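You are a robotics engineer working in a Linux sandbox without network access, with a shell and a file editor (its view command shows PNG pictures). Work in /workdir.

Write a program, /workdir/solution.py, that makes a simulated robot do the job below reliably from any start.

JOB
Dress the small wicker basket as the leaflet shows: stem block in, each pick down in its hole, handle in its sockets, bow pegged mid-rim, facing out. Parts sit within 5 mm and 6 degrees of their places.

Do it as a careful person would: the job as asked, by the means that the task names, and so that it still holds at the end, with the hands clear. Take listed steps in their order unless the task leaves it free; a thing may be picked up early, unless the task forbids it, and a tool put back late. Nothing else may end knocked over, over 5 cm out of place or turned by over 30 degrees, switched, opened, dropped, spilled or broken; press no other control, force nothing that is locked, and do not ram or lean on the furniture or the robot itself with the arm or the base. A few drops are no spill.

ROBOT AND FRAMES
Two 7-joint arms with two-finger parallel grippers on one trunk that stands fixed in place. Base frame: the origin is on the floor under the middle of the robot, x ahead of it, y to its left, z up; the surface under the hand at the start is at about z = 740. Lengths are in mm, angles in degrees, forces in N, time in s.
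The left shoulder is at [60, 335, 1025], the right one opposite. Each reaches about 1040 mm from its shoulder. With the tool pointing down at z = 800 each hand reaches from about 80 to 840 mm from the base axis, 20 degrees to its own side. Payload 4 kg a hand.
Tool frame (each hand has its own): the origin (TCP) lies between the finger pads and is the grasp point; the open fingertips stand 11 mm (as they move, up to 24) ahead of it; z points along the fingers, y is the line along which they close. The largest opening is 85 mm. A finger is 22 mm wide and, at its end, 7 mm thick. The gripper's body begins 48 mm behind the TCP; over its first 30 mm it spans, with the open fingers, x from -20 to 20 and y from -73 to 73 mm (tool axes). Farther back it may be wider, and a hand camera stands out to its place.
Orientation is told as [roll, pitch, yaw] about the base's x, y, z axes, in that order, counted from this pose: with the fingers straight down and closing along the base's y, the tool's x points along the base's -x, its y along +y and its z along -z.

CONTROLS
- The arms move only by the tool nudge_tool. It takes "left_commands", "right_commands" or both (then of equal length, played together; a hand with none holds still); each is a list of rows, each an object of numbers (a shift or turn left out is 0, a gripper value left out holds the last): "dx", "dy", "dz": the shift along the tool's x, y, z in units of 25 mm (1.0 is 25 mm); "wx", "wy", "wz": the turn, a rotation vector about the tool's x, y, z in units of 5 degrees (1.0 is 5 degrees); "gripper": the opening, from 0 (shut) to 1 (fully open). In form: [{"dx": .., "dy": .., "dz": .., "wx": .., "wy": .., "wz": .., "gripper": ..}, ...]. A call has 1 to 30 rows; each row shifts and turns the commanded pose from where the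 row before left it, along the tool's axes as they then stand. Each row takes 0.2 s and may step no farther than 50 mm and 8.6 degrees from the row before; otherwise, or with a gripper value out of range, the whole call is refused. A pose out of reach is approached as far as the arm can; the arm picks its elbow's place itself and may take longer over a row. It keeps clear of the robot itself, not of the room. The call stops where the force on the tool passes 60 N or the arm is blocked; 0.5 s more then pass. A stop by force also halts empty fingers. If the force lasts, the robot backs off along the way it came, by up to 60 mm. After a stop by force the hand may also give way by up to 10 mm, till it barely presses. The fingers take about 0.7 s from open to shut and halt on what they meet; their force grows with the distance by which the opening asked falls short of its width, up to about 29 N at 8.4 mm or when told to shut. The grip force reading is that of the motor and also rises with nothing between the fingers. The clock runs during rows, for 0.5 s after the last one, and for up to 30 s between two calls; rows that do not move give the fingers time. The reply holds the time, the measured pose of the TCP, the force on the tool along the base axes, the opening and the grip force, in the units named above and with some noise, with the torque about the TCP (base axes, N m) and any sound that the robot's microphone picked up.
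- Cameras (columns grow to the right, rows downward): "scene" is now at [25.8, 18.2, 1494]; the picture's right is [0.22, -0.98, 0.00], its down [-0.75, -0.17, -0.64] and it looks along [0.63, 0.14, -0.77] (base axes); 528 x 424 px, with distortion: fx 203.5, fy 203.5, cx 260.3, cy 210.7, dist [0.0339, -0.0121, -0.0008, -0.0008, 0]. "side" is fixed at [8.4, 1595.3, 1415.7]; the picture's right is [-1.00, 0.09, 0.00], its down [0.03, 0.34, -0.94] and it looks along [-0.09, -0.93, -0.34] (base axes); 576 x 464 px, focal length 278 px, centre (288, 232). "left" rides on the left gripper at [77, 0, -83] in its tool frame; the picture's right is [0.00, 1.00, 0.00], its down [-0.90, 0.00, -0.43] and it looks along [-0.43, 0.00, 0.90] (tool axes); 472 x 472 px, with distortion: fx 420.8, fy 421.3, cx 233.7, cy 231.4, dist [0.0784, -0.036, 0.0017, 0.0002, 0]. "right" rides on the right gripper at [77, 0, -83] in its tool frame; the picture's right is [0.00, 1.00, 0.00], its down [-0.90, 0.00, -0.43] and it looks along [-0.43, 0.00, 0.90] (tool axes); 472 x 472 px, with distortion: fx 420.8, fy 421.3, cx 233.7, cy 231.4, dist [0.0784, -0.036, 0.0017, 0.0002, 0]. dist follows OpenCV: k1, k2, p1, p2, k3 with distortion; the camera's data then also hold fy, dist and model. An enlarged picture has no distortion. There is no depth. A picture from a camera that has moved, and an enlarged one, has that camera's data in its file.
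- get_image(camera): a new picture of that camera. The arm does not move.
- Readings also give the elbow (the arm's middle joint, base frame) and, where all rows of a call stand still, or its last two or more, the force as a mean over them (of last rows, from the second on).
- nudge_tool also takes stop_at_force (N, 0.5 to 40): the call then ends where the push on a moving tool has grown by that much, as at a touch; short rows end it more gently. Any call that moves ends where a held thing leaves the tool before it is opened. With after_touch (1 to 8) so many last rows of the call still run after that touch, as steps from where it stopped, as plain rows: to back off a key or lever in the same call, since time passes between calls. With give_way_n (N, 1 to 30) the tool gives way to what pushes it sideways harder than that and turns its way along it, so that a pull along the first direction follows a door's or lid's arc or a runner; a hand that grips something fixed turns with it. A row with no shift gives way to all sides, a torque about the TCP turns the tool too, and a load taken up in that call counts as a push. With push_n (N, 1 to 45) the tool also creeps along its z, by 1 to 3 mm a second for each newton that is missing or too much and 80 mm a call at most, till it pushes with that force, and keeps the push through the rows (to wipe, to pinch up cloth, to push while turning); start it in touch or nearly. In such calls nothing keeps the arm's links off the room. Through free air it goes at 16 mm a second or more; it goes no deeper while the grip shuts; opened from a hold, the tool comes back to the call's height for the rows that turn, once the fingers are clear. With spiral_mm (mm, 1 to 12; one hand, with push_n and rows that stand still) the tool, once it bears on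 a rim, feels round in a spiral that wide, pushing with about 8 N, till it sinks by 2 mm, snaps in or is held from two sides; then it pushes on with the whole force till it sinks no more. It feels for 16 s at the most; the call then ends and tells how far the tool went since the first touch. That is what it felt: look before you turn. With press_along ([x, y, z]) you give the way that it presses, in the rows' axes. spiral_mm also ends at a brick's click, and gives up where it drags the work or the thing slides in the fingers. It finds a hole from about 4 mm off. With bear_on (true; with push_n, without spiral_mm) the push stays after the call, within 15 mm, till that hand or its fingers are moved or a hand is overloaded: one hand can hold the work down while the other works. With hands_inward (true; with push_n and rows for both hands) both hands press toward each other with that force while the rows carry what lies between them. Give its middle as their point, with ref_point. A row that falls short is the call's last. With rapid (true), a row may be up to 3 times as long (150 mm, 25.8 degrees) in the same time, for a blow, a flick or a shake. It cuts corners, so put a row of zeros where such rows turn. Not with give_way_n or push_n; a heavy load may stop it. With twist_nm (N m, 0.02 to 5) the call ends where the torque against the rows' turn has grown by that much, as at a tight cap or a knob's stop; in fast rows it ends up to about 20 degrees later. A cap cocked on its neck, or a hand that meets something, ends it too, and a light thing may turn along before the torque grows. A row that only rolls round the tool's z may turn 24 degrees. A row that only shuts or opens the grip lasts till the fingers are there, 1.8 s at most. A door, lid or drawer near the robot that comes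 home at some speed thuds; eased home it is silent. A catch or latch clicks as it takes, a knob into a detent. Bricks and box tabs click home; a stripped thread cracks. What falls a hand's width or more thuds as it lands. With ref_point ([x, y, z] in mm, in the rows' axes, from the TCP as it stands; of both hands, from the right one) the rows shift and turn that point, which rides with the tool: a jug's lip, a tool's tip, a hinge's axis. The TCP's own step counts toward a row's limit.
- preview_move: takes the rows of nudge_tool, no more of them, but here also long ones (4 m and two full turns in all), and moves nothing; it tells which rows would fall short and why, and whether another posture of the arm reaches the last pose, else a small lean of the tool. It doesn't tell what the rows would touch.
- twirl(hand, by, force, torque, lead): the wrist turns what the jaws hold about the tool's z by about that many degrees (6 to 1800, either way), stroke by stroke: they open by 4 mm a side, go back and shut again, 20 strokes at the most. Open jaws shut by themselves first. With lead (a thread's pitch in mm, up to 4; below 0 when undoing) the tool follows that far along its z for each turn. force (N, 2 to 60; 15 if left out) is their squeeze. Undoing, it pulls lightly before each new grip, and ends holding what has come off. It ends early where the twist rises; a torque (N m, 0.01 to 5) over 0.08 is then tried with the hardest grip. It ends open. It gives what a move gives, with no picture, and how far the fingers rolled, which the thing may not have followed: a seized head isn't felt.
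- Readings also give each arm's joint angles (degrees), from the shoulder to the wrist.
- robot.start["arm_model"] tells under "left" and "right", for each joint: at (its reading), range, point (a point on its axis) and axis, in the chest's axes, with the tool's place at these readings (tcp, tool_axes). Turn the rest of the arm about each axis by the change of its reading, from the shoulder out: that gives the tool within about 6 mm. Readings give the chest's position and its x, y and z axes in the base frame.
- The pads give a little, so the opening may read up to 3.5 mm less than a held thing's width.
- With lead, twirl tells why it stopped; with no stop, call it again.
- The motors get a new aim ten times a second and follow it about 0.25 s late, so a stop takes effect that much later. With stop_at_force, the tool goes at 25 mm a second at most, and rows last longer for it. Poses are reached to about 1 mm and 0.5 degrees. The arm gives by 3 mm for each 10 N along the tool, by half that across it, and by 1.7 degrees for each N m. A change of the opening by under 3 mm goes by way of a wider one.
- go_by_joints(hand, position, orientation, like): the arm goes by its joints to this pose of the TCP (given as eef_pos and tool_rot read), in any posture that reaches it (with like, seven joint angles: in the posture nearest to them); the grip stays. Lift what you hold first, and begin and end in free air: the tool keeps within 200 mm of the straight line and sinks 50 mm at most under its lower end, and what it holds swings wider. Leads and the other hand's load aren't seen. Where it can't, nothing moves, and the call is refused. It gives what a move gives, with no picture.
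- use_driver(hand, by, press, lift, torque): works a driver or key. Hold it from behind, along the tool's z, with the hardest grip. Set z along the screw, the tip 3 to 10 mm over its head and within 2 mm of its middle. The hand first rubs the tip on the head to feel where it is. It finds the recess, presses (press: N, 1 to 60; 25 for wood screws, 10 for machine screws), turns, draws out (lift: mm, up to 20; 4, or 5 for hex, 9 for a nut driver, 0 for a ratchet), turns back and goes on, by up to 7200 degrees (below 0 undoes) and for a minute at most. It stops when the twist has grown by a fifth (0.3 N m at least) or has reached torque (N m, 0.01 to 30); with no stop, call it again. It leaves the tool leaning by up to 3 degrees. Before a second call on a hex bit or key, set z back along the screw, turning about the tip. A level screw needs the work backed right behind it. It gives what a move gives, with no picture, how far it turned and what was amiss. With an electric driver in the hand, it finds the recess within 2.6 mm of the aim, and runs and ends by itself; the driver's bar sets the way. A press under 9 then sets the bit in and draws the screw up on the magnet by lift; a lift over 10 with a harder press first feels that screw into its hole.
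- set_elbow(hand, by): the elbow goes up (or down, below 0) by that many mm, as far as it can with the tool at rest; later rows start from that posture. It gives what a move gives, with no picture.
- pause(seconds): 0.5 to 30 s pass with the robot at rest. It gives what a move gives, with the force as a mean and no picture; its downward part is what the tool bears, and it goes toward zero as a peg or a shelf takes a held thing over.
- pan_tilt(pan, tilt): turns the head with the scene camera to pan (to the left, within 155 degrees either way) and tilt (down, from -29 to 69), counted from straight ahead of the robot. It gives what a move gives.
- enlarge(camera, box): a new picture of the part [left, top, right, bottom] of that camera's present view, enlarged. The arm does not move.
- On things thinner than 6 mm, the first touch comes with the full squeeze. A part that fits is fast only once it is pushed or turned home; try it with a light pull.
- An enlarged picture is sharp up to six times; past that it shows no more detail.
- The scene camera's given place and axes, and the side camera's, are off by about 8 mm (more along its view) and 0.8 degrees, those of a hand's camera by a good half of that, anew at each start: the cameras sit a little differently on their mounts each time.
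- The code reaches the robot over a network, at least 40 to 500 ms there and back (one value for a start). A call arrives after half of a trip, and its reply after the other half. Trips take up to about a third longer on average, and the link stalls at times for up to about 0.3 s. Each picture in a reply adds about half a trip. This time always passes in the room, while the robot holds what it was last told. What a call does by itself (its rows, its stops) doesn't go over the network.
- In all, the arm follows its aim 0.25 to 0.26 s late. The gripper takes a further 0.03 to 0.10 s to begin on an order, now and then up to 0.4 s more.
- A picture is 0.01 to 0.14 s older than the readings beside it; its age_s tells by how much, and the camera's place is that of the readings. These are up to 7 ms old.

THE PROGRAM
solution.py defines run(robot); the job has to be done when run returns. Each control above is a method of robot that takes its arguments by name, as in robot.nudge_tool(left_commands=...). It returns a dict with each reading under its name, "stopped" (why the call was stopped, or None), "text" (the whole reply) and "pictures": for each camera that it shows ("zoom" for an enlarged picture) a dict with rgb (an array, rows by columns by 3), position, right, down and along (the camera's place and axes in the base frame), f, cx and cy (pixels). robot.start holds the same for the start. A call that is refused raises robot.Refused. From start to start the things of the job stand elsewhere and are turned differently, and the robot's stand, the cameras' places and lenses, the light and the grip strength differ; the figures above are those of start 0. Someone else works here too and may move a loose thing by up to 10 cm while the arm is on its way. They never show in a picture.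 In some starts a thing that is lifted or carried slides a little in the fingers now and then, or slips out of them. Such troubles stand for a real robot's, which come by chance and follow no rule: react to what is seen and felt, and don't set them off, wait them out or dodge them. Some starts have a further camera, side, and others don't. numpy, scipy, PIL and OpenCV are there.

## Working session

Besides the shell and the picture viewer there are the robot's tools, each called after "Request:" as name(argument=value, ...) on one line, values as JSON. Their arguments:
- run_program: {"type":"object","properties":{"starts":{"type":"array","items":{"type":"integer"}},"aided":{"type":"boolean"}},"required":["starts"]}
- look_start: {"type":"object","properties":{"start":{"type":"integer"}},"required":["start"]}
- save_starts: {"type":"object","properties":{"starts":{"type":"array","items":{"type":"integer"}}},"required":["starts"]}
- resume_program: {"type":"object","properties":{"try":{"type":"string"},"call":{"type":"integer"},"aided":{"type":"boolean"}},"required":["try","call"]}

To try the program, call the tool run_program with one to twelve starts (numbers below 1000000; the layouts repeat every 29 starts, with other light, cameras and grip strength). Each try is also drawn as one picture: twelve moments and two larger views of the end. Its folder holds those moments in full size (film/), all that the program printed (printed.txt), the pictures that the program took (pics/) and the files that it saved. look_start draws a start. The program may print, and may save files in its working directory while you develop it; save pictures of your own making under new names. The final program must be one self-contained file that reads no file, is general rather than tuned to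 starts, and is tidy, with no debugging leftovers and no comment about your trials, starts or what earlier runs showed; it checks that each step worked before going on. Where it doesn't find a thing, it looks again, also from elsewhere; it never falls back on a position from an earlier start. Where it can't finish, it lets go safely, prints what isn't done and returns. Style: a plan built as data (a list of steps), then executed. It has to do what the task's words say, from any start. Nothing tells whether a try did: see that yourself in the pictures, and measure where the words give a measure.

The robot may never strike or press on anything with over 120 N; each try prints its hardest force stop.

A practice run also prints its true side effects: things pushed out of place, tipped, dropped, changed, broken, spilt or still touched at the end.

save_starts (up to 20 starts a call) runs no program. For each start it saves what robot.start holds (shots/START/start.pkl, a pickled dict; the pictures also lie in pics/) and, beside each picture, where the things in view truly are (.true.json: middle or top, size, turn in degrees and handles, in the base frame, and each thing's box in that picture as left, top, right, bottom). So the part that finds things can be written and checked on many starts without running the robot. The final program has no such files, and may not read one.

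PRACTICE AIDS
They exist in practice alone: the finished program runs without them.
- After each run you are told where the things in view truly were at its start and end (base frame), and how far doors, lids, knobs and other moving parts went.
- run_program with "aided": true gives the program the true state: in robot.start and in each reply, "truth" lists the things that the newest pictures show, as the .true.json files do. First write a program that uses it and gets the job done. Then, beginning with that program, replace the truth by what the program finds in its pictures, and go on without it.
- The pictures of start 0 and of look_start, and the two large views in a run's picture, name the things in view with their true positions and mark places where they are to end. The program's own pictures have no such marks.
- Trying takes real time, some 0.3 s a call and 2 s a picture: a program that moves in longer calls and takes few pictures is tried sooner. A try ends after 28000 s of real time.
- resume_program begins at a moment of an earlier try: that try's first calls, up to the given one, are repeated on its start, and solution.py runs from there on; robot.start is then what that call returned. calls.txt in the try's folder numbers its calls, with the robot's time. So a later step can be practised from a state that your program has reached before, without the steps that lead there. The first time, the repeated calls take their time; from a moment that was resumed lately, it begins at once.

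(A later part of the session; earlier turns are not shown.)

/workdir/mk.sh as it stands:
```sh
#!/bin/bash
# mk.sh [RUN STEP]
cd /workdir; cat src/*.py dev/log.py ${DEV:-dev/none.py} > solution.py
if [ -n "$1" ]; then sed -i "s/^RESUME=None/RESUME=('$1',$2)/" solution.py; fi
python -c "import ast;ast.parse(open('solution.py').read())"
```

```bash
cd /workdir && cut -c1-150 /tmp/a.txt | tail -32; cut -c1-150 /tmp/b.txt | tail -32
```

```text
3 7s cpu 548s [634. 178.] l-90/0/30 l-40/10/0 l-60/15/0 l-60/15/0 l-70/20/0 l-60/10/0 r70/30/0 l-10/10/0 l0/15/0 l-60/10/0 l0/10/15 l0/10/3 l0/10/15 l
   SLOW 5s left willow insert [ 568.  463. 1012.] tilt 15 to -60 cam -60 wrist 583 bend 74 roll -87 gap 20 -> [ 631.   63. 1060.] tilt 15 to -61 cam -
4 12s cpu 550s [616. 134.] l-90/0/30 l-40/10/0 l-80/25/0 l-60/10/0 l-60/15/0 l-80/10/0 r70/20/0 l-10/10/0 l0/15/0 l-60/10/0 l0/10/15 l0/10/3 l0/10/15 
   SLOW 4s left willow insert [ 569.  463. 1012.] tilt 15 to -70 cam -70 wrist 596 bend 78 roll -96 gap 20 -> [ 616.   65. 1060.] tilt 15 to -67 cam -
5 10s cpu 550s [595. 135.] l-90/0/30 l-40/10/0 l-80/25/0 l-90/10/0 l-70/15/0 l-80/10/0 r70/20/0 l-10/10/0 l0/15/0 l-60/10/0 l0/10/15 l0/10/3 l0/10/15 
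   SLOW 4s left willow insert [ 668.  465. 1011.] tilt 25 to -70 cam -70 wrist 673 bend 88 roll -96 gap 20 -> [ 687.   80. 1059.] tilt 25 to -66 cam -
6 12s cpu 557s [666. 147.] l90/25/42 l-50/25/0 r70/45/0 l-60/20/0 l-70/25/0 l-70/15/0 r70/40/0 l-10/10/0 l0/15/0 l-60/10/0 l0/25/15 l0/10/3 l0/10/15 l
7 9s cpu 550s [601. 143.] l-90/0/30 l-40/10/0 l-80/25/0 l-90/10/0 l-70/15/0 l-80/10/0 r70/25/0 l-10/10/0 l0/15/0 l-60/10/0 l0/10/15 l0/10/3 l0/10/15 l
8 8s cpu 585s [733. 115.] l-90/15/36 l-50/35/0 r60/45/0 l-60/40/0 r70/50/0 l-60/35/0 r70/40/0 l0/15/0 l0/30/0 l-60/25/0 r10/25/15 l0/20/6 l0/20/18 l0/
9 6s cpu 580s [549.  57.] l-90/0/30 l-100/10/0 r60/15/0 l-90/10/0 r60/10/0 l-100/10/0 r60/10/0 l-10/10/0 r0/10/0 l-60/10/0 r0/10/15 l0/10/3 l0/10/15 l
   SLOW 6s left willow insert [ 568.  463. 1012.] tilt 15 to -60 cam -60 wrist 583 bend 74 roll -87 gap 20 -> [ 627.   64. 1060.] tilt 15 to -64 cam -
10 12s cpu 550s [616. 136.] l90/5/32 l-40/10/0 l-80/25/0 l-60/10/0 l-60/15/0 l-80/10/0 r70/20/0 l-10/10/0 l0/15/0 l-60/10/0 l0/10/15 l0/10/3 l0/10/15 
11 7s cpu 547s [619. 150.] l-90/0/30 l-50/10/0 l-70/15/0 l-60/10/0 l-80/25/0 l-80/10/0 r70/25/0 l-10/10/0 l0/15/0 l-60/10/0 l0/10/15 l0/10/3 l0/10/15 
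12 8s cpu 549s [611. 150.] l-90/0/30 l-40/10/0 l-80/25/0 l-60/10/0 l-60/15/0 l-70/10/0 r60/15/0 l-10/10/0 l0/15/0 l-60/10/0 l0/10/15 l0/10/3 l0/10/15 
13 8s cpu 563s [658. 117.] l-90/5/32 l-10/15/0 l-80/35/0 l-60/20/0 r70/35/0 l-60/15/0 r70/30/0 l-10/10/0 l0/20/0 l-60/10/0 r10/15/15 l0/10/3 l0/10/15 
   SLOW 4s left willow insert [ 519.  412. 1012.] tilt 10 to -60 cam -60 wrist 536 bend 69 roll -79 gap 20 -> [ 581.   17. 1060.] tilt 10 to -64 cam -
14 11s cpu 559s [569.  90.] l-90/0/30 l-60/10/0 l-70/20/0 l-90/10/0 l-60/10/0 l-90/10/0 r60/10/0 l-10/5/0 l0/15/0 l-60/10/0 r0/10/15 l0/10/3 l0/10/15 
15 6s cpu 549s [606. 163.] l-90/0/30 l-70/10/0 l-80/15/0 l-80/10/0 l-80/25/0 l-80/10/0 r70/20/0 l-10/10/0 l0/15/0 l-60/10/0 l0/10/15 l0/10/3 l0/10/15 
16 6s cpu 549s [614. 169.] l-90/0/30 l-60/10/0 l-70/15/0 l-60/10/0 l-80/25/0 l-70/10/0 r70/20/0 l-10/10/0 l0/15/0 l-60/10/0 l0/10/15 l0/10/3 l0/10/15 
   SLOW 6s left willow insert [ 666.  465. 1010.] tilt 30 to -50 cam -50 wrist 619 bend 71 roll -85 gap 20 -> [ 741.   68. 1058.] tilt 30 to -47 cam -
17 13s cpu 577s [723. 136.] l-90/10/34 l-30/25/0 r60/50/0 l-70/40/0 l-50/30/9 l-70/35/0 r70/45/0 l-10/15/0 l0/20/0 l-50/15/0 l0/25/15 l0/20/6 l0/20/18
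18 6s cpu 547s [606. 155.] l-90/0/30 l-70/10/0 l-80/15/0 l-80/10/0 l-80/25/0 l-80/10/0 r70/25/0 l-10/10/0 l0/15/0 l-60/10/0 l0/10/15 l0/10/3 l0/10/15 
19 6s cpu 565s [556. 152.] l-90/0/30 l-90/10/0 l-80/15/0 l-80/10/0 r60/20/0 l-80/10/0 l-90/10/0 l-10/10/0 l0/15/0 l-60/10/0 l0/10/15 l0/10/3 l0/10/15 
20 6s cpu 547s [611. 174.] l-90/0/30 l-50/10/0 l-70/15/0 l60/10/0 l-80/25/0 l-60/10/0 r60/15/0 l-10/10/0 l0/15/0 l-60/10/0 l0/10/15 l0/10/3 l0/10/15 l
21 6s cpu 556s [661. 185.] l-90/0/30 l-50/15/0 l-80/35/0 l-60/20/0 r70/45/0 l-60/10/0 r70/40/0 l-10/10/0 l0/15/0 l-60/10/0 l0/25/15 l0/10/3 l0/10/15 l
22 6s cpu 581s [634. 136.] l-90/0/30 l-20/10/0 l-80/30/0 l-70/15/0 r70/35/0 l-80/10/0 r70/30/0 l-10/10/0 l0/20/0 l-60/10/0 r10/15/15 l0/10/3 l0/10/15 
23 5s cpu 581s [558.  62.] l-90/30/44 l-80/10/0 r60/15/0 l-90/10/0 r60/10/0 l-100/10/0 r60/10/0 l-10/10/0 r0/10/0 l-60/10/0 r0/10/15 l0/10/3 l0/10/15 
24 6s cpu 568s [535.  55.] l-90/0/30 l-100/10/0 l-60/10/0 l-90/10/0 r60/10/0 l-100/10/0 r60/10/0 r0/30/0 l0/15/0 l-60/0/0 r10/5/15 l0/10/3 l0/5/15 l0/
25 6s cpu 543s [581. 154.] l-90/0/30 l-90/10/0 l-80/15/0 l-80/10/0 l-80/25/0 l-80/10/0 l-90/15/0 l-10/10/0 l0/15/0 l-60/10/0 l0/10/15 l0/10/3 l0/10/15
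26 8s cpu 567s [707. 176.] l-90/0/30 l-10/20/0 r70/50/0 l-60/35/0 r70/45/0 l-60/30/0 r70/40/0 l-10/10/0 l0/15/0 l-50/15/0 l0/25/15 l0/15/3 l0/15/15 l0
27 5s cpu 581s [569.  70.] l-90/0/30 l-80/10/0 r60/15/0 l-90/10/0 r60/10/0 l-100/10/0 r60/10/0 l-10/10/0 r0/10/0 l-60/10/0 r0/10/15 l0/10/3 l0/10/15 l
28 6s cpu 549s [600. 171.] l-90/0/30 l-80/10/0 l-80/15/0 l-80/10/0 l-80/25/0 l-80/10/0 r70/25/0 l-10/10/0 l0/15/0 l-60/10/0 l0/10/15 l0/10/3 l0/10/15 
   SLOW 6s left willow insert [ 569.  464. 1011.] tilt 20 to -70 cam -70 wrist 594 bend 78 roll -101 gap 20 -> [ 643.   75. 1059.] tilt 20 to -67 cam 
0 33s cpu 744s [623. 144.] l-90/0/30 l-40/10/0 l-80/25/0 l-70/10/0 l-70/20/0 l-80/10/0 r70/25/0 l-10/10/0 l0/15/0 l-60/10/0 l0/10/15 l0/10/3 l0/10/15 
1 27s cpu 751s [655. 114.] l-90/5/32 l-10/15/0 l-70/25/0 l-60/20/0 r70/35/0 l-60/15/0 r70/30/0 l-10/10/0 l0/20/0 l-60/10/0 r10/15/15 l0/10/3 l0/10/15 
   SLOW 5s left willow insert [ 569.  365. 1011.] tilt 25 to -80 cam -80 wrist 577 bend 77 roll -105 gap 20 -> [ 626.  -22. 1059.] tilt 25 to -73 cam 
2 32s cpu 765s [601.  44.] l-90/0/30 r40/20/0 r70/25/0 l-70/10/0 l-80/25/0 l-100/10/0 r60/15/0 l-10/10/0 r0/10/0 l-60/10/0 r0/10/15 l0/10/3 l0/10/15 l
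3 28s cpu 735s [634. 178.] l-90/0/30 l-40/10/0 l-60/15/0 l-60/15/0 l-70/20/0 l-60/10/0 r70/30/0 l-10/10/0 l0/15/0 l-60/10/0 l0/10/15 l0/10/3 l0/10/15 
   SLOW 6s left willow insert [ 568.  463. 1012.] tilt 15 to -60 cam -60 wrist 583 bend 74 roll -87 gap 20 -> [ 631.   63. 1060.] tilt 15 to -61 cam -
4 34s cpu 745s [616. 134.] l-90/0/30 l-40/10/0 l-80/25/0 l-60/10/0 l-60/15/0 l-80/10/0 r70/20/0 l-10/10/0 l0/15/0 l-60/10/0 l0/10/15 l0/10/3 l0/10/15 
5 27s cpu 742s [595. 135.] l-90/0/30 l-40/10/0 l-80/25/0 l-90/10/0 l-70/15/0 l-80/10/0 r70/20/0 l-10/10/0 l0/15/0 l-60/10/0 l0/10/15 l0/10/3 l0/10/15 
6 26s cpu 751s [666. 147.] l90/25/42 l-50/25/0 r70/45/0 l-60/20/0 l-70/25/0 l-70/15/0 r70/40/0 l-10/10/0 l0/15/0 l-60/10/0 l0/25/15 l0/10/3 l0/10/15 l
7 26s cpu 745s [601. 143.] l-90/0/30 l-40/10/0 l-80/25/0 l-90/10/0 l-70/15/0 l-80/10/0 r70/25/0 l-10/10/0 l0/15/0 l-60/10/0 l0/10/15 l0/10/3 l0/10/15 
8 22s cpu 778s [733. 115.] l-90/15/36 l-50/35/0 r60/45/0 l-60/40/0 r70/50/0 l-60/35/0 r70/40/0 l0/15/0 l0/30/0 l-60/25/0 r10/25/15 l0/20/6 l0/20/18 l0
9 22s cpu 778s [549.  57.] l-90/0/30 l-100/10/0 r60/15/0 l-90/10/0 r60/10/0 l-100/10/0 r60/10/0 l-10/10/0 r0/10/0 l-60/10/0 r0/10/15 l0/10/3 l0/10/15 
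   SLOW 5s left willow insert [ 568.  463. 1012.] tilt 15 to -60 cam -60 wrist 583 bend 74 roll -87 gap 20 -> [ 627.   64. 1060.] tilt 15 to -64 cam -
10 25s cpu 744s [616. 136.] l90/5/32 l-40/10/0 l-80/25/0 l-60/10/0 l-60/15/0 l-80/10/0 r70/20/0 l-10/10/0 l0/15/0 l-60/10/0 l0/10/15 l0/10/3 l0/10/15 
11 15s cpu 744s [619. 150.] l-90/0/30 l-50/10/0 l-70/15/0 l-60/10/0 l-80/25/0 l-80/10/0 r70/25/0 l-10/10/0 l0/15/0 l-60/10/0 l0/10/15 l0/10/3 l0/10/15
12 16s cpu 747s [611. 150.] l-90/0/30 l-40/10/0 l-80/25/0 l-60/10/0 l-60/15/0 l-70/10/0 r60/15/0 l-10/10/0 l0/15/0 l-60/10/0 l0/10/15 l0/10/3 l0/10/15
13 17s cpu 753s [658. 117.] l-90/5/32 l-10/15/0 l-80/35/0 l-60/20/0 r70/35/0 l-60/15/0 r70/30/0 l-10/10/0 l0/20/0 l-60/10/0 r10/15/15 l0/10/3 l0/10/15
14 18s cpu 756s [569.  90.] l-90/0/30 l-60/10/0 l-70/20/0 l-90/10/0 l-60/10/0 l-90/10/0 r60/10/0 l-10/5/0 l0/15/0 l-60/10/0 r0/10/15 l0/10/3 l0/10/15 
15 17s cpu 747s [606. 163.] l-90/0/30 l-70/10/0 l-80/15/0 l-80/10/0 l-80/25/0 l-80/10/0 r70/20/0 l-10/10/0 l0/15/0 l-60/10/0 l0/10/15 l0/10/3 l0/10/15
16 20s cpu 746s [614. 169.] l-90/0/30 l-60/10/0 l-70/15/0 l-60/10/0 l-80/25/0 l-70/10/0 r70/20/0 l-10/10/0 l0/15/0 l-60/10/0 l0/10/15 l0/10/3 l0/10/15
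17 20s cpu 771s [723. 136.] l-90/10/34 l-30/25/0 r60/50/0 l-70/40/0 l-50/30/9 l-70/35/0 r70/45/0 l-10/15/0 l0/20/0 l-50/15/0 l0/25/15 l0/20/6 l0/20/18
18 17s cpu 746s [606. 155.] l-90/0/30 l-70/10/0 l-80/15/0 l-80/10/0 l-80/25/0 l-80/10/0 r70/25/0 l-10/10/0 l0/15/0 l-60/10/0 l0/10/15 l0/10/3 l0/10/15
19 14s cpu 764s [556. 152.] l-90/0/30 l-90/10/0 l-80/15/0 l-80/10/0 r60/20/0 l-80/10/0 l-90/10/0 l-10/10/0 l0/15/0 l-60/10/0 l0/10/15 l0/10/3 l0/10/15
20 15s cpu 742s [611. 174.] l-90/0/30 l-50/10/0 l-70/15/0 l60/10/0 l-80/25/0 l-60/10/0 r60/15/0 l-10/10/0 l0/15/0 l-60/10/0 l0/10/15 l0/10/3 l0/10/15 
21 21s cpu 745s [661. 185.] l-90/0/30 l-50/15/0 l-80/35/0 l-60/20/0 r70/45/0 l-60/10/0 r70/40/0 l-10/10/0 l0/15/0 l-60/10/0 l0/25/15 l0/10/3 l0/10/15 
22 20s cpu 772s [634. 136.] l-90/0/30 l-20/10/0 l-80/30/0 l-70/15/0 r70/35/0 l-80/10/0 r70/30/0 l-10/10/0 l0/20/0 l-60/10/0 r10/15/15 l0/10/3 l0/10/15
23 23s cpu 781s [558.  62.] l-90/30/44 l-80/10/0 r60/15/0 l-90/10/0 r60/10/0 l-100/10/0 r60/10/0 l-10/10/0 r0/10/0 l-60/10/0 r0/10/15 l0/10/3 l0/10/15
24 21s cpu 769s [535.  55.] l-90/0/30 l-100/10/0 l-60/10/0 l-90/10/0 r60/10/0 l-100/10/0 r60/10/0 r0/30/0 l0/15/0 l-60/0/0 r10/5/15 l0/10/3 l0/5/15 l0
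25 16s cpu 741s [581. 154.] l-90/0/30 l-90/10/0 l-80/15/0 l-80/10/0 l-80/25/0 l-80/10/0 l-90/15/0 l-10/10/0 l0/15/0 l-60/10/0 l0/10/15 l0/10/3 l0/10/1
26 16s cpu 756s [707. 176.] l-90/0/30 l-10/20/0 r70/50/0 l-60/35/0 r70/45/0 l-60/30/0 r70/40/0 l-10/10/0 l0/15/0 l-50/15/0 l0/25/15 l0/15/3 l0/15/15 l
```

```bash
cd /workdir && sleep 45; grep -cE "FAIL|!!" /tmp/a.txt /tmp/b.txt; DEV=dev/e21.py ./mk.sh
```

```text
/tmp/a.txt:2
/tmp/b.txt:2
```

Request:
run_program(starts=[30,9], aided=true)

```text
start 30: the program ran to its end; ended at 3526 s after 1833 calls; force stops 0; side effects: none; picture: runs/036_start30/film.png
truly, at the start (base frame, mm): small wicker basket middle [655.0, 114.0, 795.0], turned -90.0 degrees; drilled stem block middle [486.0, 92.0, 762.0], turned -72.0 degrees; red berry pick middle [545.0, -191.0, 827.0], turned -90.0 degrees; cotton boll pick middle [470.0, 333.0, 825.0], turned -90.0 degrees; yellow star pick middle [471.0, -114.0, 833.0], turned -90.0 degrees; yellow star pick middle [546.0, 410.0, 833.0], turned -90.0 degrees; cotton boll pick middle [470.0, -191.0, 825.0], turned -90.0 degrees; red berry pick middle [471.0, 409.0, 827.0], turned -90.0 degrees; eucalyptus pick middle [544.0, 333.0, 835.0], turned -90.0 degrees; willow leaf pick middle [619.0, -114.0, 853.0], turned -90.0 degrees; willow leaf pick middle [619.0, 410.0, 853.0], turned -90.0 degrees; willow leaf pick middle [619.0, -190.0, 853.0], turned -90.0 degrees; willow leaf pick middle [619.0, 335.0, 853.0], turned -90.0 degrees; eucalyptus pick middle [544.0, -115.0, 835.0], turned -90.0 degrees; twisted basket handle middle [605.0, 508.0, 849.0], turned 0.0 degrees; pegged gingham bow middle [589.0, -288.0, 826.0], turned -90.0 degrees
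truly, at the end (base frame, mm): small wicker basket middle [710.0, 160.0, 795.0], turned -76.0 degrees; drilled stem block middle [710.0, 161.0, 768.0], turned -76.0 degrees; red berry pick middle [717.0, 65.0, 834.0], turned 176.0 degrees; cotton boll pick middle [668.0, 194.0, 779.0], turned -97.0 degrees; yellow star pick middle [548.0, 112.0, 745.0], turned 52.0 degrees; yellow star pick middle [545.0, 107.0, 754.0], turned 45.0 degrees; cotton boll pick middle [706.0, 105.0, 831.0], turned 18.0 degrees; red berry pick middle [498.0, 238.0, 750.0], turned -177.0 degrees; eucalyptus pick middle [707.0, 259.0, 842.0], turned 139.0 degrees; willow leaf pick middle [699.0, -33.0, 754.0], turned 106.0 degrees; willow leaf pick middle [586.0, 452.0, 754.0], turned 65.0 degrees; willow leaf pick middle [507.0, -154.0, 794.0], turned -80.0 degrees; willow leaf pick middle [727.0, 176.0, 860.0], turned -33.0 degrees; eucalyptus pick middle [758.0, 54.0, 842.0], turned 115.0 degrees; twisted basket handle middle [604.0, 510.0, 849.0], turned 0.0 degrees; pegged gingham bow middle [589.0, -288.0, 826.0], turned -90.0 degrees
willow pick in hole 3: dropped on purpose
willow pick in hole 4: dropped on purpose
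willow pick in hole 4: no way to take the willow and set it down
willow pick in hole 4: given up
willow pick in hole 4: given up
willow pick in hole 4: given up
willow pick in hole 4: given up
willow pick in hole 2: dropped on purpose
willow pick in hole 2: no way to take the willow and set it down
willow pick in hole 2: given up
willow pick in hole 2: given up
willow pick in hole 2: given up
willow pick in hole 2: given up
willow pick in hole 5: dropped on purpose
willow pick in hole 5: the fingers did not get the willow
willow pick in hole 5: the fingers did not get the willow
willow pick in hole 5: the fingers did not get the willow
willow pick in hole 5: the fingers did not get the willow
willow pick in hole 5: the fingers did not get the willow
eucalyptus pick in hole 1: dropped on purpose
eucalyptus pick in hole 1: the fingers did not get the eucalyptus
eucalyptus pick in hole 1: the left hand fell short
eucalyptus pick in hole 6: dropped on purpose
cotton pick in hole 8: dropped on purpose
cotton pick in hole 8: the cotton missed its hole
cotton pick in hole 11: dropped on purpose
berry pick in hole 7: dropped on purpose
berry pick in hole 7: the berry left the fingers
berry pick in hole 7: the held berry cannot be measured
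berry pick in hole 7: the held berry cannot be measured
berry pick in hole 7: the held berry cannot be measured
berry pick in hole 7: the berry left the fingers
berry pick in hole 12: dropped on purpose
star pick in hole 10: dropped on purpose
star pick in hole 10: the star missed its hole
star pick in hole 10: the star missed its hole
star pick in hole 10: the star missed its hole
star pick in hole 10: the star missed its hole
star pick in hole 10: the star missed its hole
star pick in hole 9: dropped on purpose
star pick in hole 9: the star does not come to lie so that it can be set in
Not done: willow pick in hole 4; willow pick in hole 2; willow pick in hole 5; berry pick in hole 7; star pick in hole 10; star pick in hole 9

start 9: the program ran to its end; ended at 2277 s after 1302 calls; force stops 0; side effects: star pick on the floor; star pick on the floor; picture: runs/036_start9/film.png
truly, at the start (base frame, mm): small wicker basket middle [549.0, 57.0, 795.0], turned -93.0 degrees; drilled stem block middle [401.0, 35.0, 762.0], turned -87.0 degrees; red berry pick middle [495.0, -241.0, 827.0], turned -90.0 degrees; cotton boll pick middle [420.0, 283.0, 825.0], turned -90.0 degrees; yellow star pick middle [421.0, -164.0, 833.0], turned -90.0 degrees; yellow star pick middle [496.0, 360.0, 833.0], turned -90.0 degrees; cotton boll pick middle [420.0, -241.0, 825.0], turned -90.0 degrees; red berry pick middle [421.0, 359.0, 827.0], turned -90.0 degrees; eucalyptus pick middle [494.0, 283.0, 835.0], turned -90.0 degrees; willow leaf pick middle [569.0, -164.0, 853.0], turned -90.0 degrees; willow leaf pick middle [569.0, 360.0, 853.0], turned -90.0 degrees; willow leaf pick middle [569.0, -240.0, 853.0], turned -90.0 degrees; willow leaf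 pick middle [569.0, 285.0, 853.0], turned -90.0 degrees; eucalyptus pick middle [494.0, -165.0, 835.0], turned -90.0 degrees; twisted basket handle middle [555.0, 458.0, 849.0], turned 0.0 degrees; pegged gingham bow middle [539.0, -338.0, 826.0], turned -90.0 degrees
truly, at the end (base frame, mm): small wicker basket middle [565.0, 54.0, 795.0], turned -101.0 degrees; drilled stem block middle [565.0, 54.0, 768.0], turned -101.0 degrees; red berry pick middle [530.0, -38.0, 834.0], turned -91.0 degrees; cotton boll pick middle [561.0, 128.0, 831.0], turned -158.0 degrees; yellow star pick middle [255.0, -124.0, 8.0], turned -27.0 degrees; yellow star pick middle [357.0, -76.0, 5.0], turned -106.0 degrees; cotton boll pick middle [537.0, 4.0, 831.0], turned 137.0 degrees; red berry pick middle [448.0, 150.0, 750.0], turned -92.0 degrees; eucalyptus pick middle [602.0, 144.0, 842.0], turned 21.0 degrees; willow leaf pick middle [575.0, 19.0, 860.0], turned -58.0 degrees; willow leaf pick middle [655.0, 194.0, 754.0], turned -128.0 degrees; willow leaf pick middle [569.0, -24.0, 860.0], turned -20.0 degrees; willow leaf pick middle [585.0, 60.0, 860.0], turned 38.0 degrees; eucalyptus pick middle [561.0, -62.0, 842.0], turned 107.0 degrees; twisted basket handle middle [555.0, 458.0, 849.0], turned 0.0 degrees; pegged gingham bow middle [539.0, -338.0, 826.0], turned -90.0 degrees
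willow pick in hole 3: dropped on purpose
willow pick in hole 4: dropped on purpose
willow pick in hole 4: the willow lies too crooked in the fingers
willow pick in hole 2: dropped on purpose
willow pick in hole 2: go_by_joints was refused: it found no way there; nothing moved
willow pick in hole 2: the left hand fell short
willow pick in hole 2: go_by_joints was refused: it found no way there; nothing moved
willow pick in hole 2: go_by_joints was refused: it found no way there; nothing moved
willow pick in hole 2: go_by_joints was refused: it found no way there; nothing moved
willow pick in hole 5: dropped on purpose
eucalyptus pick in hole 1: dropped on purpose
eucalyptus pick in hole 6: dropped on purpose
cotton pick in hole 8: dropped on purpose
cotton pick in hole 11: dropped on purpose
cotton pick in hole 11: the cotton missed its hole
berry pick in hole 7: dropped on purpose
berry pick in hole 7: go_by_joints was refused: it found no way there; nothing moved
berry pick in hole 7: go_by_joints was refused: it found no way there; nothing moved
berry pick in hole 7: go_by_joints was refused: it found no way there; nothing moved
berry pick in hole 7: go_by_joints was refused: it found no way there; nothing moved
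berry pick in hole 7: go_by_joints was refused: it found no way there; nothing moved
berry pick in hole 12: dropped on purpose
berry pick in hole 12: the berry missed its hole
berry pick in hole 12: the berry missed its hole
star pick in hole 10: dropped on purpose
star pick in hole 10: the star is not to be seen
star pick in hole 10: given up
star pick in hole 10: given up
star pick in hole 10: given up
star pick in hole 10: given up
star pick in hole 9: the fingers did not get the star
star pick in hole 9: the star is not to be seen
star pick in hole 9: given up
star pick in hole 9: given up
star pick in hole 9: given up
star pick in hole 9: given up
Not done: willow pick in hole 2; berry pick in hole 7; star pick in hole 10; star pick in hole 9
```

```bash
cd /workdir; grep -hE "FAIL|!!" /tmp/a.txt /tmp/b.txt | cut -c1-200; grep -vE "^ *[0-9]+ (basket|hole|is_at|likeness|probe|sightings|calibrated|heads|rack|holder|stand|block|hover|held|seated) " runs/036_start30/out.txt | cut -c1-200 | uniq -f1 | sed -n 9,100p
```

```text
19 6s cpu 565s [556. 152.] l-90/0/30 l-90/10/0 l-80/15/0 l-80/10/0 r60/20/0 l-80/10/0 l-90/10/0 l-10/10/0 l0/15/0 l-60/10/0 l0/10/15 l0/10/3 l0/10/15 l0/10/0 r-20/35/0 loose 0 ['!!hook']
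22 6s cpu 581s [634. 136.] l-90/0/30 l-20/10/0 l-80/30/0 l-70/15/0 r70/35/0 l-80/10/0 r70/30/0 l-10/10/0 l0/20/0 l-60/10/0 r10/15/15 l0/10/3 l0/10/15 l0/22/0 r40/25/0 loose 0 ['!!hook']
19 14s cpu 764s [556. 152.] l-90/0/30 l-90/10/0 l-80/15/0 l-80/10/0 r60/20/0 l-80/10/0 l-90/10/0 l-10/10/0 l0/15/0 l-60/10/0 l0/10/15 l0/10/3 l0/10/15 l0/10/0 r-20/35/0 loose 0 ['!!hook']
22 20s cpu 772s [634. 136.] l-90/0/30 l-20/10/0 l-80/30/0 l-70/15/0 r70/35/0 l-80/10/0 r70/30/0 l-10/10/0 l0/20/0 l-60/10/0 r10/15/15 l0/10/3 l0/10/15 l0/22/0 r40/25/0 loose 0 ['!!hook']
 141 take block left az -90.00 tilt 5.00 at 42.00 drop 32 base basket
 159 gripped False 56.00 [ 0.9  0.  -0.6]
 199 == 8 willow pick in hole 3 call 112 pic 33
 205 take willow left az -10.00 tilt 15.00 at 180.00 drop 0 base block
 217 gripped False 39.40 [0.5 2.5 1.8]
 219 DROP 4 11
 222 SOUND heard thud
 224 TROUBLE dropped on purpose
 276 found willow 0.81 (array([633.2, 364.3, 868.5]), np.float64(19.831197707623456))
 276 FALLEN willow from [620.3 329.2 868.3] [([632.0, 367.0, 873.0], 20, -24.0)] est (array([633.3, 364.7, 869.5]), 20) pics 34
 292 take willow left az 75.00 tilt 20.00 at 180.00 drop 0 base block
 306 gripped False 38.00 [ 0.2 -0.6  0.2]
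 311 load 0.60
 329 hold [[ 0.6 -0.8  4.6]] 0.05
 345 in [-0.4 -0.9  2.6]
 353 == 9 willow pick in hole 4 call 198 pic 49
 358 take willow left az -70.00 tilt 25.00 at 180.00 drop 0 base block
 371 gripped False 38.20 [0.3 0.1 0.2]
 373 DROP 2 10
 377 TROUBLE dropped on purpose
 444 found willow 0.69 (array([676. , -43.3, 753.4]), np.float64(82.73000589119634))
 444 FALLEN willow from [ 619.  -112.6  855.9] [([683.0, -40.0, 754.0], 84, 111.0)] est (array([677. , -42.9, 753.6]), 83) pics 50
 444 TROUBLE no way to take the willow and set it down
 444 TROUBLE given up
 444 GAVEUP willow
 444 == 10 letting go call 250 pic 61
 444 == 11 willow pick in hole 2 call 250 pic 61
 444 by joints right [ 55.5  25.1  14.3 121.3 -70.2 -23.6  46.7]
 484 take willow left az -60.00 tilt 20.00 at 180.00 drop 0 base block
 499 gripped False 40.10 [ 0.  -0.3  3.1]
 501 DROP 2 17
 505 SOUND heard thud
 505 TROUBLE dropped on purpose
 559 found willow 0.85 (array([593.7, 450.4, 755.6]), np.float64(81.3565677798394))
 559 FALLEN willow from [621.  411.9 848.9] [([586.0, 452.0, 754.0], 84, 65.0)] est (array([592.6, 450.4, 755.8]), 81) pics 62
 559 TROUBLE no way to take the willow and set it down
 559 TROUBLE given up
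 559 GAVEUP willow
 559 == 12 letting go call 302 pic 73
 559 == 13 willow pick in hole 5 call 302 pic 73
 597 take willow left az -50.00 tilt 30.00 at 180.00 drop 0 base block
 608 gripped False 39.60 [-1.  -0.8  1.6]
 611 DROP 3 17
 615 TROUBLE dropped on purpose
 671 found willow 0.57 (array([ 521.9, -164. ,  789.8]), np.float64(84.34968480937945))
 671 FALLEN willow from [ 619.6 -188.4  858.2] [([512.0, -164.0, 794.0], 84, -93.0)] est (array([ 520.8, -164.1,  789.9]), 84) pics 74
 692 take willow left az 195.00 tilt 50.00 at 180.00 drop 0 base block
 709 gripped False 37.10 [0.4 2.5 0.2]
 713 load 0.10
 718 TROUBLE the fingers did not get the willow
 759 by joints right [ 97.2  -9.2  61.7 105.7  21.6  57.  -32. ]
 779 found willow 0.45 (array([ 516.9, -174.3,  791.8]), np.float64(83.49695289848248))
 779 FALLEN willow from [ 621.3 -146.4  779.8] [([513.0, -172.0, 795.0], 84, -100.0)] est (array([ 515.9, -174.4,  791.9]), 83) pics 86
 779 by joints right [  86.5   -5.3   10.3  130.8   58.2   66.2 -128.4]
 805 take willow left az -15.00 tilt 60.00 at 180.00 drop 0 base block
 807 route loosened
 822 gripped False 40.80 [ 0.  -0.4  1.2]
 825 load 0.40
 830 TROUBLE the fingers did not get the willow
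 876 by joints right [107.3 -12.9  67.8 105.6  27.1  58.9 -37.2]
 898 found willow 0.46 (array([ 517.9, -171.9,  792.4]), np.float64(83.15720253413903))
 898 FALLEN willow from [ 617.6 -170.4  780.3] [([512.0, -170.0, 795.0], 84, -97.0)] est (array([ 516.9, -172. ,  792.5]), 83) pics 98
 898 by joints right [  85.6   -5.4    9.1  130.8   58.1   66.5 -128.5]
 926 take willow left az 180.00 tilt 20.00 at 180.00 drop 0 base block
 928 route loosened
 949 gripped False 39.90 [-0.2  0.7  1.8]
 953 load -2.20
 957 TROUBLE the fingers did not get the willow
1020 found willow 0.48 (array([ 514.5, -169.7,  793.6]), np.float64(82.26062290570779))
1020 FALLEN willow from [ 618.2 -162.4  780.3] [([511.0, -169.0, 794.0], 84, -95.0)] est (array([ 513.5, -169.9,  793.7]), 82) pics 110
1036 take willow right az 60.00 tilt 70.00 at 180.00 drop 0 base block
1051 gripped False 38.80 [-0.3  1.   0.1]
1054 load 0.50
1059 TROUBLE the fingers did not get the willow
1118 found willow 0.55 (array([ 515.1, -168.4,  792.7]), np.float64(83.43958650149855))
1118 FALLEN willow from [ 614.1 -155.6  779.9] [([510.0, -167.0, 795.0], 84, -93.0)] est (array([ 514.1, -168.6,  792.8]), 83) pics 122
1136 take willow right az -30.00 tilt 70.00 at 180.00 drop 0 base block
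1138 route loosened
1160 gripped False 37.70 [1.  0.3 0.8]
1163 load 0.80
1168 TROUBLE the fingers did not get the willow
1168 GAVEUP willow
1168 == 14 letting go call 587 pic 134
1168 == 15 eucalyptus pick in hole 1 call 587 pic 134
1177 take eucalyptus left az -40.00 tilt 10.00 at 149.00 drop 0 base block
1189 gripped False 34.10 [0.7 0.9 0.2]
1191 DROP 4 14
1194 SOUND heard thud
1195 TROUBLE dropped on purpose
1255 found eucalyptus 0.84 (array([602.4, 297.4, 777.4]), np.float64(106.6308873401354))
1255 FALLEN eucalyptus from [545.8 334.8 868.7] [([599.0, 288.0, 775.0], 107, -121.0)] est (array([601.2, 293.6, 776.3]), 107) pics 135
1255 take eucalyptus left az 0.00 tilt 80.00 at 25.00 drop 6 base None
```

```bash
cd /workdir && cat > tmp/lv.sh <<'EOF'
#!/bin/bash
# lv.sh DIR from to : condensed log between sim times
awk -v a=$2 -v b=$3 '$1>=a && $1<=b' /workdir/runs/$1/out.txt | grep -vE "^ *[0-9]+ (basket|hole|is_at|likeness|probe|sightings|calibrated|heads|rack|holder|stand|block|hover|held|seated|found|SOUND|DROP|TROUBLE dropped|TROUBLE given) " | sed -E 's/array\(//g; s/np.float64//g; s/\.00//g; s/  +/ /g; s/\.0([],)])/\1/g; s/ call [0-9]+//' | cut -c1-${4:-150} | uniq -f1
EOF
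chmod +x tmp/lv.sh; tmp/lv.sh 036_start30 1255 3600 | grep -vE "dropped on|given up|letting go"
```

```text
1255 FALLEN eucalyptus from [545.8 334.8 868.7] [([599, 288, 775], 107, -121)] est ([601.2, 293.6, 776.3]), 107) pics 135
1255 take eucalyptus left az 0 tilt 80 at 25 drop 6 base None
1269 by joints left [ -78.5 -11.8 -101.8 131. 60.8 26.4 -125.4]
1290 gripped False 6.20 [ 0. 0.7 -0.8]
1296 load 0.50
1302 TROUBLE the fingers did not get the eucalyptus
1358 FALLEN eucalyptus from [624.9 372. 800.7] [([600, 288, 775], 107, -121)] est ([601.9, 292. , 776.5]), 106) pics 146
1358 take eucalyptus left az 210 tilt 60 at 25 drop 3 base None
1373 by joints left [ -78.7 -11.9 -101.1 131.4 62.1 25. -126. ]
1402 gripped False 6.10 [-0.2 0.5 0.3]
1407 load 0
1420 TROUBLE the left hand fell short
1420 by joints left [107.2 83.3 80.9 110.5 103.1 -31. 56.1]
1491 FALLEN eucalyptus from [552.3 -31.8 747.6] [([490, 28, 752], 83, -131)] est ([489.8, 28.9, 751. ]), 84) pics 157
1491 by joints left [ 103.2 22.9 32.5 131.1 75. 37.5 -137. ]
1514 take eucalyptus right az 180 tilt 60 at 149 drop 0 base block
1530 gripped False 35.60 [ 0.1 -0.3 0.4]
1535 load 1.10
1559 hold [[ 3.2 -14.6 1.5]] 0.08
1572 in [ 0.3 -0.7 1.8]
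1580 == 16 eucalyptus pick in hole 6 pic 173
1592 take eucalyptus left az -20 tilt 30 at 149 drop 0 base block
1603 gripped False 37.40 [0.2 0.6 0.1]
1680 FALLEN eucalyptus from [590.3 -76.8 867.8] [([519, 4, 751], 84, -148)] est ([519.5, 4.4, 748.8]), 87) pics 174
1680 by joints left [ 95.7 22.3 32.2 132.4 92.8 29.6 -133.8]
1702 take eucalyptus right az 180 tilt 50 at 65 drop 18 base block
1716 gripped False 10.20 [-0.4 0.5 0.6]
1721 load -0.40
1742 hold [[-0.4 -0.7 0.3]] 0.10
1754 in [-0.8 -0.5 8.3]
1772 touch -6.58
1774 == 17 cotton pick in hole 8 pic 189
1784 take cotton left az 0 tilt 10 at 132 drop 0 base block
1796 gripped False 15.70 [0.2 1.1 2.9]
1857 FALLEN cotton from [614.8 255.4 866.2] [([577, 274, 771], 67, 117)] est ([579.5, 275.6, 773.3]), 65) pics 190
1871 take cotton left az -15 tilt 70 at 75 drop 24 base block
1886 gripped False 5.70 [0.3 0.4 0.3]
1892 load 0.80
1911 hold [[ 3. -0.9 -1.4]] 0.12
1928 in [ 0.1 1. 34.9]
1930 TROUBLE the cotton missed its hole
1948 hold [[ 0.6 -0.7 0.1]] 0.04
1965 in [ 0.5 0. 35.3]
1968 in [ 3. 0. 36.4]
1971 in [ 1. 2.8 36.1]
1974 in [-1.4 2.2 23.3]
1983 by joints left [ 39.4 50.4 1. 130.9 126.5 72. -2.2]
1996 touch 0.10
1997 == 18 cotton pick in hole 11 pic 209
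2006 take cotton left az 0 tilt 20 at 132 drop 0 base block
2019 gripped False 15.90 [-0.9 0.3 1.8]
2090 FALLEN cotton from [ 469.4 -189.8 848.4] [([619, -162, 786], 83, -149)] est ([ 618.2, -159.6, 788.3]), 80) pics 210
2102 take cotton right az 0 tilt 60 at 132 drop 0 base block
2116 gripped False 16 [ 0.5 -0.1 0.6]
2122 load 0.90
2146 hold [[ 3.2 -1.2 -2. ]] 0.15
2159 in [0.9 0. 1.6]
2167 == 19 berry pick in hole 7 pic 225
2181 take berry left az -60 tilt 10 at 138 drop 0 base block
2183 by joints right [ 77.4 10.5 130.5 93.5 -16. 87.4 53.3]
2202 gripped False 27.50 [-0.3 -0.4 0.2]
2245 by joints left [-131.2 -19.7 -146.2 103.6 -13.3 35.4 1.4]
2280 FALLEN berry from [470.5 409.8 829. ] [([565, 126, 750], 84, 64)] est ([566.1, 126. , 751. ]), 84) pics 226
2306 take berry right az -15 tilt 70 at 95 drop 6 base block
2320 gripped False 9.90 [ 0.2 0.4 -0.5]
2326 load -0.20
2342 route loosened
2350 hold [[ 0.3 -0. 0.8]] 0.07
2364 in [-0.4 -0.6 9.5]
2367 SLIP stopped in row 1 (right hand): the held thing left the tool; the commanded pose is now the measured one 0 [632.7 264.8 866.6] [653.7 265.8 7
2367 TROUBLE the berry left the fingers
2368 by joints right [87.7 86.5 72. 56.2 -2.6 31.7 95.9]
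2433 FALLEN berry from [653.7 265.8 765.9] [([670, 241, 829], 54, -65)] est ([644.1, 220.5, 816.1]), 14) pics 241
2433 by joints left [ 61.4 9.4 29. 131.1 94.8 25. -128.9]
2446 take berry left az -45 tilt 10 at 138 drop 0 base block
2458 gripped False 24.70 [-1.6 0.9 3.1]
2463 load -0.50
2513 TROUBLE the held berry cannot be measured
2624 hold [[40.8 -4. 23. ]] 0.38
2633 SLIP stopped (left hand): the held thing left the tool; the commanded pose is now the measured one 0 [647. 282.6 959. ] [656.4 267.4 822.7]
2633 TROUBLE the berry left the fingers
2633 GAVEUP berry
2633 == 21 berry pick in hole 12 pic 286
2640 take berry left az -60 tilt 25 at 138 drop 0 base block
2652 gripped False 28.20 [0.4 0.6 0.5]
2726 FALLEN berry from [656.8 -20. 868.3] [([475, 225, 750], 84, -142)] est ([659.8, -83.7, 752.7]), 90) pics 287
2726 by joints right [ 60.6 22.5 21.8 128.6 -59.2 -23.2 33.8]
2747 take berry right az 15 tilt 70 at 95 drop 3 base block
2763 gripped False 8.60 [-0.2 1.7 1.7]
2768 load 0.60
2770 route loosened
2793 hold [[ -4.4 -11.1 2.6]] 0.08
2807 in [-0.7 -0.2 2.4]
2816 == 22 star pick in hole 10 pic 302
2816 by joints right [ 54.1 49.1 9.5 106.8 132.8 42.4 20.8]
2833 take star left az 0 tilt 15 at 151 drop 3 base block
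2844 gripped False 38.70 [-0.9 -1.1 0.4]
2878 FALLEN star from [544.4 410.4 838.8] [([547, 410, 833], 1, -78)] est ([545.8, 409.9, 833. ]), 0) pics 303
2889 take star left az 0 tilt 15 at 151 drop 3 base block
2891 by joints left [-153.4 -32.2 -171.7 72.2 11.3 55.6 -38.8]
2909 gripped False 38.50 [0. 0.5 0. ]
2922 in [ 1.1 0.5 34.5]
2924 TROUBLE the star missed its hole
2938 hold [[-0. -0.6 -2.4]] 1.86
2951 hold [[-0.4 0.9 3.6]] 0.07
2966 in [ 0.2 0.1 35.3]
2970 in [ 3.4 -0.4 36. ]
2972 in [ 1.4 2.2 35.9]
2975 in [-0.9 1.8 35.4]
2979 in [-2.4 -0.7 34.9]
2984 in [-1.5 -3.2 35.8]
2987 in [ 2.2 -3.3 35.8]
2990 TROUBLE the star missed its hole
3005 hold [[5.7 1.4 0.9]] 0.09
3014 in [ 0.2 -0.2 35.6]
3016 TROUBLE the star missed its hole
3034 hold [[ 3.3 0.2 -0.3]] 0.12
3044 in [-0.9 -0.3 35.2]
3046 TROUBLE the star missed its hole
3063 hold [[ 4. 0.4 -0.1]] 0.12
3073 in [ 1.1 0. 35.2]
3075 TROUBLE the star missed its hole
3075 GAVEUP star
3086 == 24 star pick in hole 9 pic 326
3090 take star left az 0 tilt 15 at 151 drop 3 base block
3102 gripped False 38.80 [0.8 0.2 0.7]
3177 FALLEN star from [579.2 36.9 867.9] [([487, 109, 745], 91, 76)] est ([624.7, -44.5, 750.2]), 86) pics 327
3177 take star right az 105 tilt 80 at 75 drop 3 base None
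3190 by joints right [ 79.5 25.8 40.8 128.6 -56.6 -16.8 26.6]
3209 gripped False 9.40 [0.5 0.3 0.8]
3215 load -0.80
3296 FALLEN star from [604.2 48.5 748. ] [([486, 110, 745], 91, 71)] est ([549.1, 109.1, 744.6]), 89) pics 338
3296 take star left az 90 tilt 90 at 115 drop 0 base None
3301 by joints left [ 86.5 15.2 37.1 133.2 76.9 27. -124.3]
3321 gripped False 3.50 [ 0.2 -0.8 -0.4]
3326 load -0.90
3396 FALLEN star from [604. 48.7 748. ] [([486, 110, 745], 91, 71)] est ([546.3, 107.8, 745. ]), 89) pics 349
3396 take star left az 90 tilt 90 at 115 drop 0 base None
3415 gripped False 3.60 [-0.5 -0.2 0.8]
3421 load 0.80
3488 FALLEN star from [604.3 48.5 748. ] [([486, 110, 745], 91, 70)] est ([486.7, 110.4, 744.8]), 90) pics 360
3488 take star left az 90 tilt 90 at 115 drop 0 base None
3506 gripped False 3.50 [ 0.3 -0.4 -0.3]
3512 load -0.40
3522 TROUBLE the star does not come to lie so that it can be set in
3522 GAVEUP star
3522 == 26 clearing the hands pic 371
3526 END [('berr', 2), ('boll', 66), ('star', 91), ('star', 91), ('berr', 84), ('leaf', 84), ('leaf', 84), ('leaf', 84), ('leaf', 2), ('euca', 2), ('b
```

```bash
cd /workdir && tmp/lv.sh 036_start9 200 3600 | grep -vE "dropped on|given up|letting go|load|base block$" | cut -c1-130
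```

```text
 208 gripped False 37.60 [-0.3 -0.4 1. ]
 268 FALLEN willow from [569.3 283.1 868.2] [([479, 239, 754], 84, -98)] est ([484.5, 239.5, 752.1]), 86) pics 33
 268 by joints left [ -97.6 -15.3 -146.4 128.4 52.9 45.4 -131.8]
 301 gripped False 10.20 [ 0. -0.9 -0.6]
 325 hold [[-1.2 -1.3 5.7]] 0.15
 337 in [1. 0.6 0.9]
 345 == 9 willow pick in hole 4 pic 48
 345 by joints left [ 32.7 32.2 -22.1 129.8 114.7 48. 28.6]
 369 gripped False 40.50 [1. 0.2 0.1]
 425 FALLEN willow from [ 568.7 -103.9 867.8] [([592, -132, 755], 84, 93)] est ([ 593.1, -133.7, 755.8]), 82) pics 49
 450 gripped False 9.90 [0. 0. 0.3]
 456 route loosened
 486 hold [[ 1. 1.1 -0.2]] 0.21
 495 TROUBLE the willow lies too crooked in the fingers
 495 by joints right [ 84.2 52.9 6.5 106.6 -111.6 -58.8 -64.8]
 566 FALLEN willow from [406.9 -37. 743.9] [([409, 56, 754], 84, 6)] est ([411.1, 49.3, 751.2]), 85) pics 64
 566 by joints left [ 91.5 13.2 -7.1 132.4 62.6 63. -138.4]
 598 gripped False 9.30 [0. 0.1 0.2]
 619 hold [[ 0.4 -0.6 7. ]] 0.15
 630 in [ 0. -0.1 2.5]
 637 == 10 willow pick in hole 2 pic 79
 654 gripped False 38.80 [-0.3 0.5 0.3]
 712 FALLEN willow from [569.3 221.9 867. ] [([654, 192, 754], 84, -126)] est ([647.2, 192.6, 753.8]), 83) pics 80
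 712 by joints left [ 49.1 16.7 19.3 126.8 90.6 21. -124.5]
 733 TROUBLE go_by_joints was refused: it found no way there; nothing moved
 745 TROUBLE the left hand fell short
 757 TROUBLE go_by_joints was refused: it found no way there; nothing moved
 769 TROUBLE go_by_joints was refused: it found no way there; nothing moved
 782 TROUBLE go_by_joints was refused: it found no way there; nothing moved
 782 GAVEUP willow
 782 == 12 willow pick in hole 5 pic 96
 804 gripped False 40.40 [0.2 0. 0.5]
 858 FALLEN willow from [ 565.9 -130.6 868.6] [([495, -86, 753], 84, 58)] est ([500.7, -90.7, 754.2]), 84) pics 97
 858 by joints right [ 96.6 13.5 37.4 134.4 72.3 32.5 -124.9]
 888 gripped False 40 [-0.1 0.8 -0.2]
 908 hold [[-3.2 3.3 1.8]] 0.10
 920 in [ 1.2 0.2 -3.7]
 926 == 13 eucalyptus pick in hole 1 pic 112
 948 gripped False 30.70 [-0.1 -0.3 0.4]
1009 FALLEN eucalyptus from [531.8 216.2 867.7] [([497, 266, 786], 70, 162)] est ([496.8, 260.4, 781.7]), 73) pics 113
1009 by joints left [ -62.5 -11.5 -97. 131. 44.6 34.9 -113.8]
1042 gripped False 9.80 [-0.2 0.5 0.6]
1069 hold [[-2.1 -1.1 6.9]] 0.09
1084 in [ 0.4 0.3 23.5]
1092 by joints left [ 41.9 38.5 -12.9 131.7 109.5 60.2 14.8]
1104 touch -0.80
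1106 == 14 eucalyptus pick in hole 6 pic 128
1128 gripped False 31.40 [-0.1 0.3 0.3]
1172 by joints right [ 78.2 -12.3 100.8 128.5 -37.1 42.6 53.4]
1187 FALLEN eucalyptus from [ 495.2 -165.4 868.5] [([450, -215, 791], 83, -8)] est ([ 453.5, -217.1, 789.4]), 84) pics 129
1199 route loosened
1218 gripped False 31.60 [-0.1 -0.2 0.7]
1224 route loosened
1224 by joints right [-43.1 36.1 -20.1 120.6 -50.4 46.4 -15.9]
1224 route loosened
1261 hold [[ 0.8 22.2 -1.5]] 0.34
1271 in [-1.3 -0.2 2.6]
1278 == 15 cotton pick in hole 8 pic 144
1300 gripped False 15.70 [-0.1 0. 2.1]
1356 FALLEN cotton from [490. 188.7 868.3] [([470, 240, 773], 66, -74)] est ([469.7, 242.3, 773.1]), 65) pics 145
1374 by joints left [-130. -13.6 -155.9 101.5 6.1 43.3 -27.4]
1390 gripped False 16.30 [0. 0. 1.3]
1413 hold [[ 1.7 -0.9 -0.5]] 0.09
1430 in [0.5 0.1 2.8]
1437 == 16 cotton pick in hole 11 pic 160
1437 by joints left [ 56.3 40.8 -4.9 117.2 87.4 74.5 22.6]
1462 gripped False 15.80 [ 0. -0.1 2.6]
1504 by joints right [109.7 -17.3 128.9 132.6 -50.4 46. 101.4]
1522 FALLEN cotton from [ 446.6 -181.4 867.7] [([425, -104, 772], 106, 91)] est ([ 425.4, -102.5, 770.5]), 104) pics 161
1522 by joints right [ 91.2 10.6 11.7 129.1 54.3 56.5 -132.5]
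1553 gripped False 2.60 [1.2 0.8 0.7]
1572 hold [[ 2.1 2. -3.2]] 0.66
1584 in [ 0.3 -0.2 31. ]
1586 TROUBLE the cotton missed its hole
1625 hold [[ 0.6 -2.6 0.5]] 0.03
1638 in [-0.2 0.6 32.1]
1641 in [ 3.3 0. 34.8]
1646 in [1.2 2.4 0.8]
1653 == 17 berry pick in hole 7 pic 186
1678 gripped False 28.20 [ 0.1 -0.1 0.4]
1717 by joints left [-147. -20.1 -145.9 102.7 -20.1 36.6 15.3]
1743 FALLEN berry from [419.8 360. 868.5] [([605, 242, 750], 85, -95)] est ([605. , 243.3, 752.1]), 81) pics 187
1743 take berry left az 210 tilt 80 at 55 drop 3 base None
1755 by joints left [ 57.4 12.8 29.2 133.5 91.9 21.6 -126. ]
1779 gripped False 9.90 [ 0.4 -0.3 -0.1]
1785 route loosened
1785 by joints left [138.3 -90. 78.2 79.1 67.3 81.6 141. ]
1792 TROUBLE go_by_joints was refused: it found no way there; nothing moved
1792 route loosened
1792 by joints left [132.6 -57.9 58. 66.9 40.6 105.9 129.4]
1797 TROUBLE go_by_joints was refused: it found no way there; nothing moved
1797 route loosened
1797 by joints left [115.8 -58.3 44.1 87.4 30.6 102.2 118.3]
1801 TROUBLE go_by_joints was refused: it found no way there; nothing moved
1801 route loosened
1801 by joints left [106.3 -58.6 35. 95.8 23.5 101.4 113.3]
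1805 TROUBLE go_by_joints was refused: it found no way there; nothing moved
1805 route loosened
1805 by joints left [101.7 -59. 30. 98.9 19.6 101.6 111. ]
1809 TROUBLE go_by_joints was refused: it found no way there; nothing moved
1809 GAVEUP berry
1809 route loosened
1822 == 19 berry pick in hole 12 pic 198
1822 by joints left [134. -79.3 90.3 115. 67.2 55.9 115. ]
1877 gripped False 30 [0. 1.4 2.5]
1910 by joints right [ 94.5 -15.3 8.1 130. 55.7 75. -112.6]
1944 FALLEN berry from [ 506.5 -170.4 902.5] [([448, 150, 750], 85, -92)] est ([713.2, -75.5, 750.4]), 83) pics 205
1964 gripped False 3.40 [-0.1 -1. 2.5]
1993 hold [[ 2.3 -2.1 0.2]] 0.11
2012 in [0.1 0.9 2.4]
2017 TROUBLE the berry missed its hole
2035 hold [[-0.4 0.4 -0.4]] 0.11
2056 in [ 0.7 -0.2 2.4]
2061 TROUBLE the berry missed its hole
2080 hold [[ 0.2 -1.5 0. ]] 0.10
2100 in [1.1 0.4 2.5]
2107 == 20 star pick in hole 10 pic 228
2131 gripped False 38 [ 0.5 0.1 -0.2]
2164 by joints right [ 88.2 -21.4 -16.7 132.6 45.1 79.6 -102.9]
2188 FALLEN star from [ 420.7 -165.4 844.5] [([357, -76, 5], 91, -106)] est False pics 229
2188 TROUBLE the star is not to be seen
2188 GAVEUP star
2188 == 22 star pick in hole 9 pic 240
2188 by joints right [ 141.9 -5.4 47.1 122.8 59.4 69.6 -100.9]
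2216 gripped False 0 [ 0. -0.2 0.7]
2220 TROUBLE the fingers did not get the star
2266 FALLEN star from [494.8 359.8 750. ] [([357, -76, 5], 91, -106)] est False pics 241
2266 TROUBLE the star is not to be seen
2266 GAVEUP star
2266 == 24 clearing the hands pic 252
2266 by joints right [107.6 -2.2 15. 122.2 57.3 66.4 -99.2]
2276 END [('berr', 2), ('boll', 2), ('star', 86), ('star', 91), ('boll', 2), ('berr', 85), ('leaf', 84), ('leaf', 2), ('bask', 2)]
```

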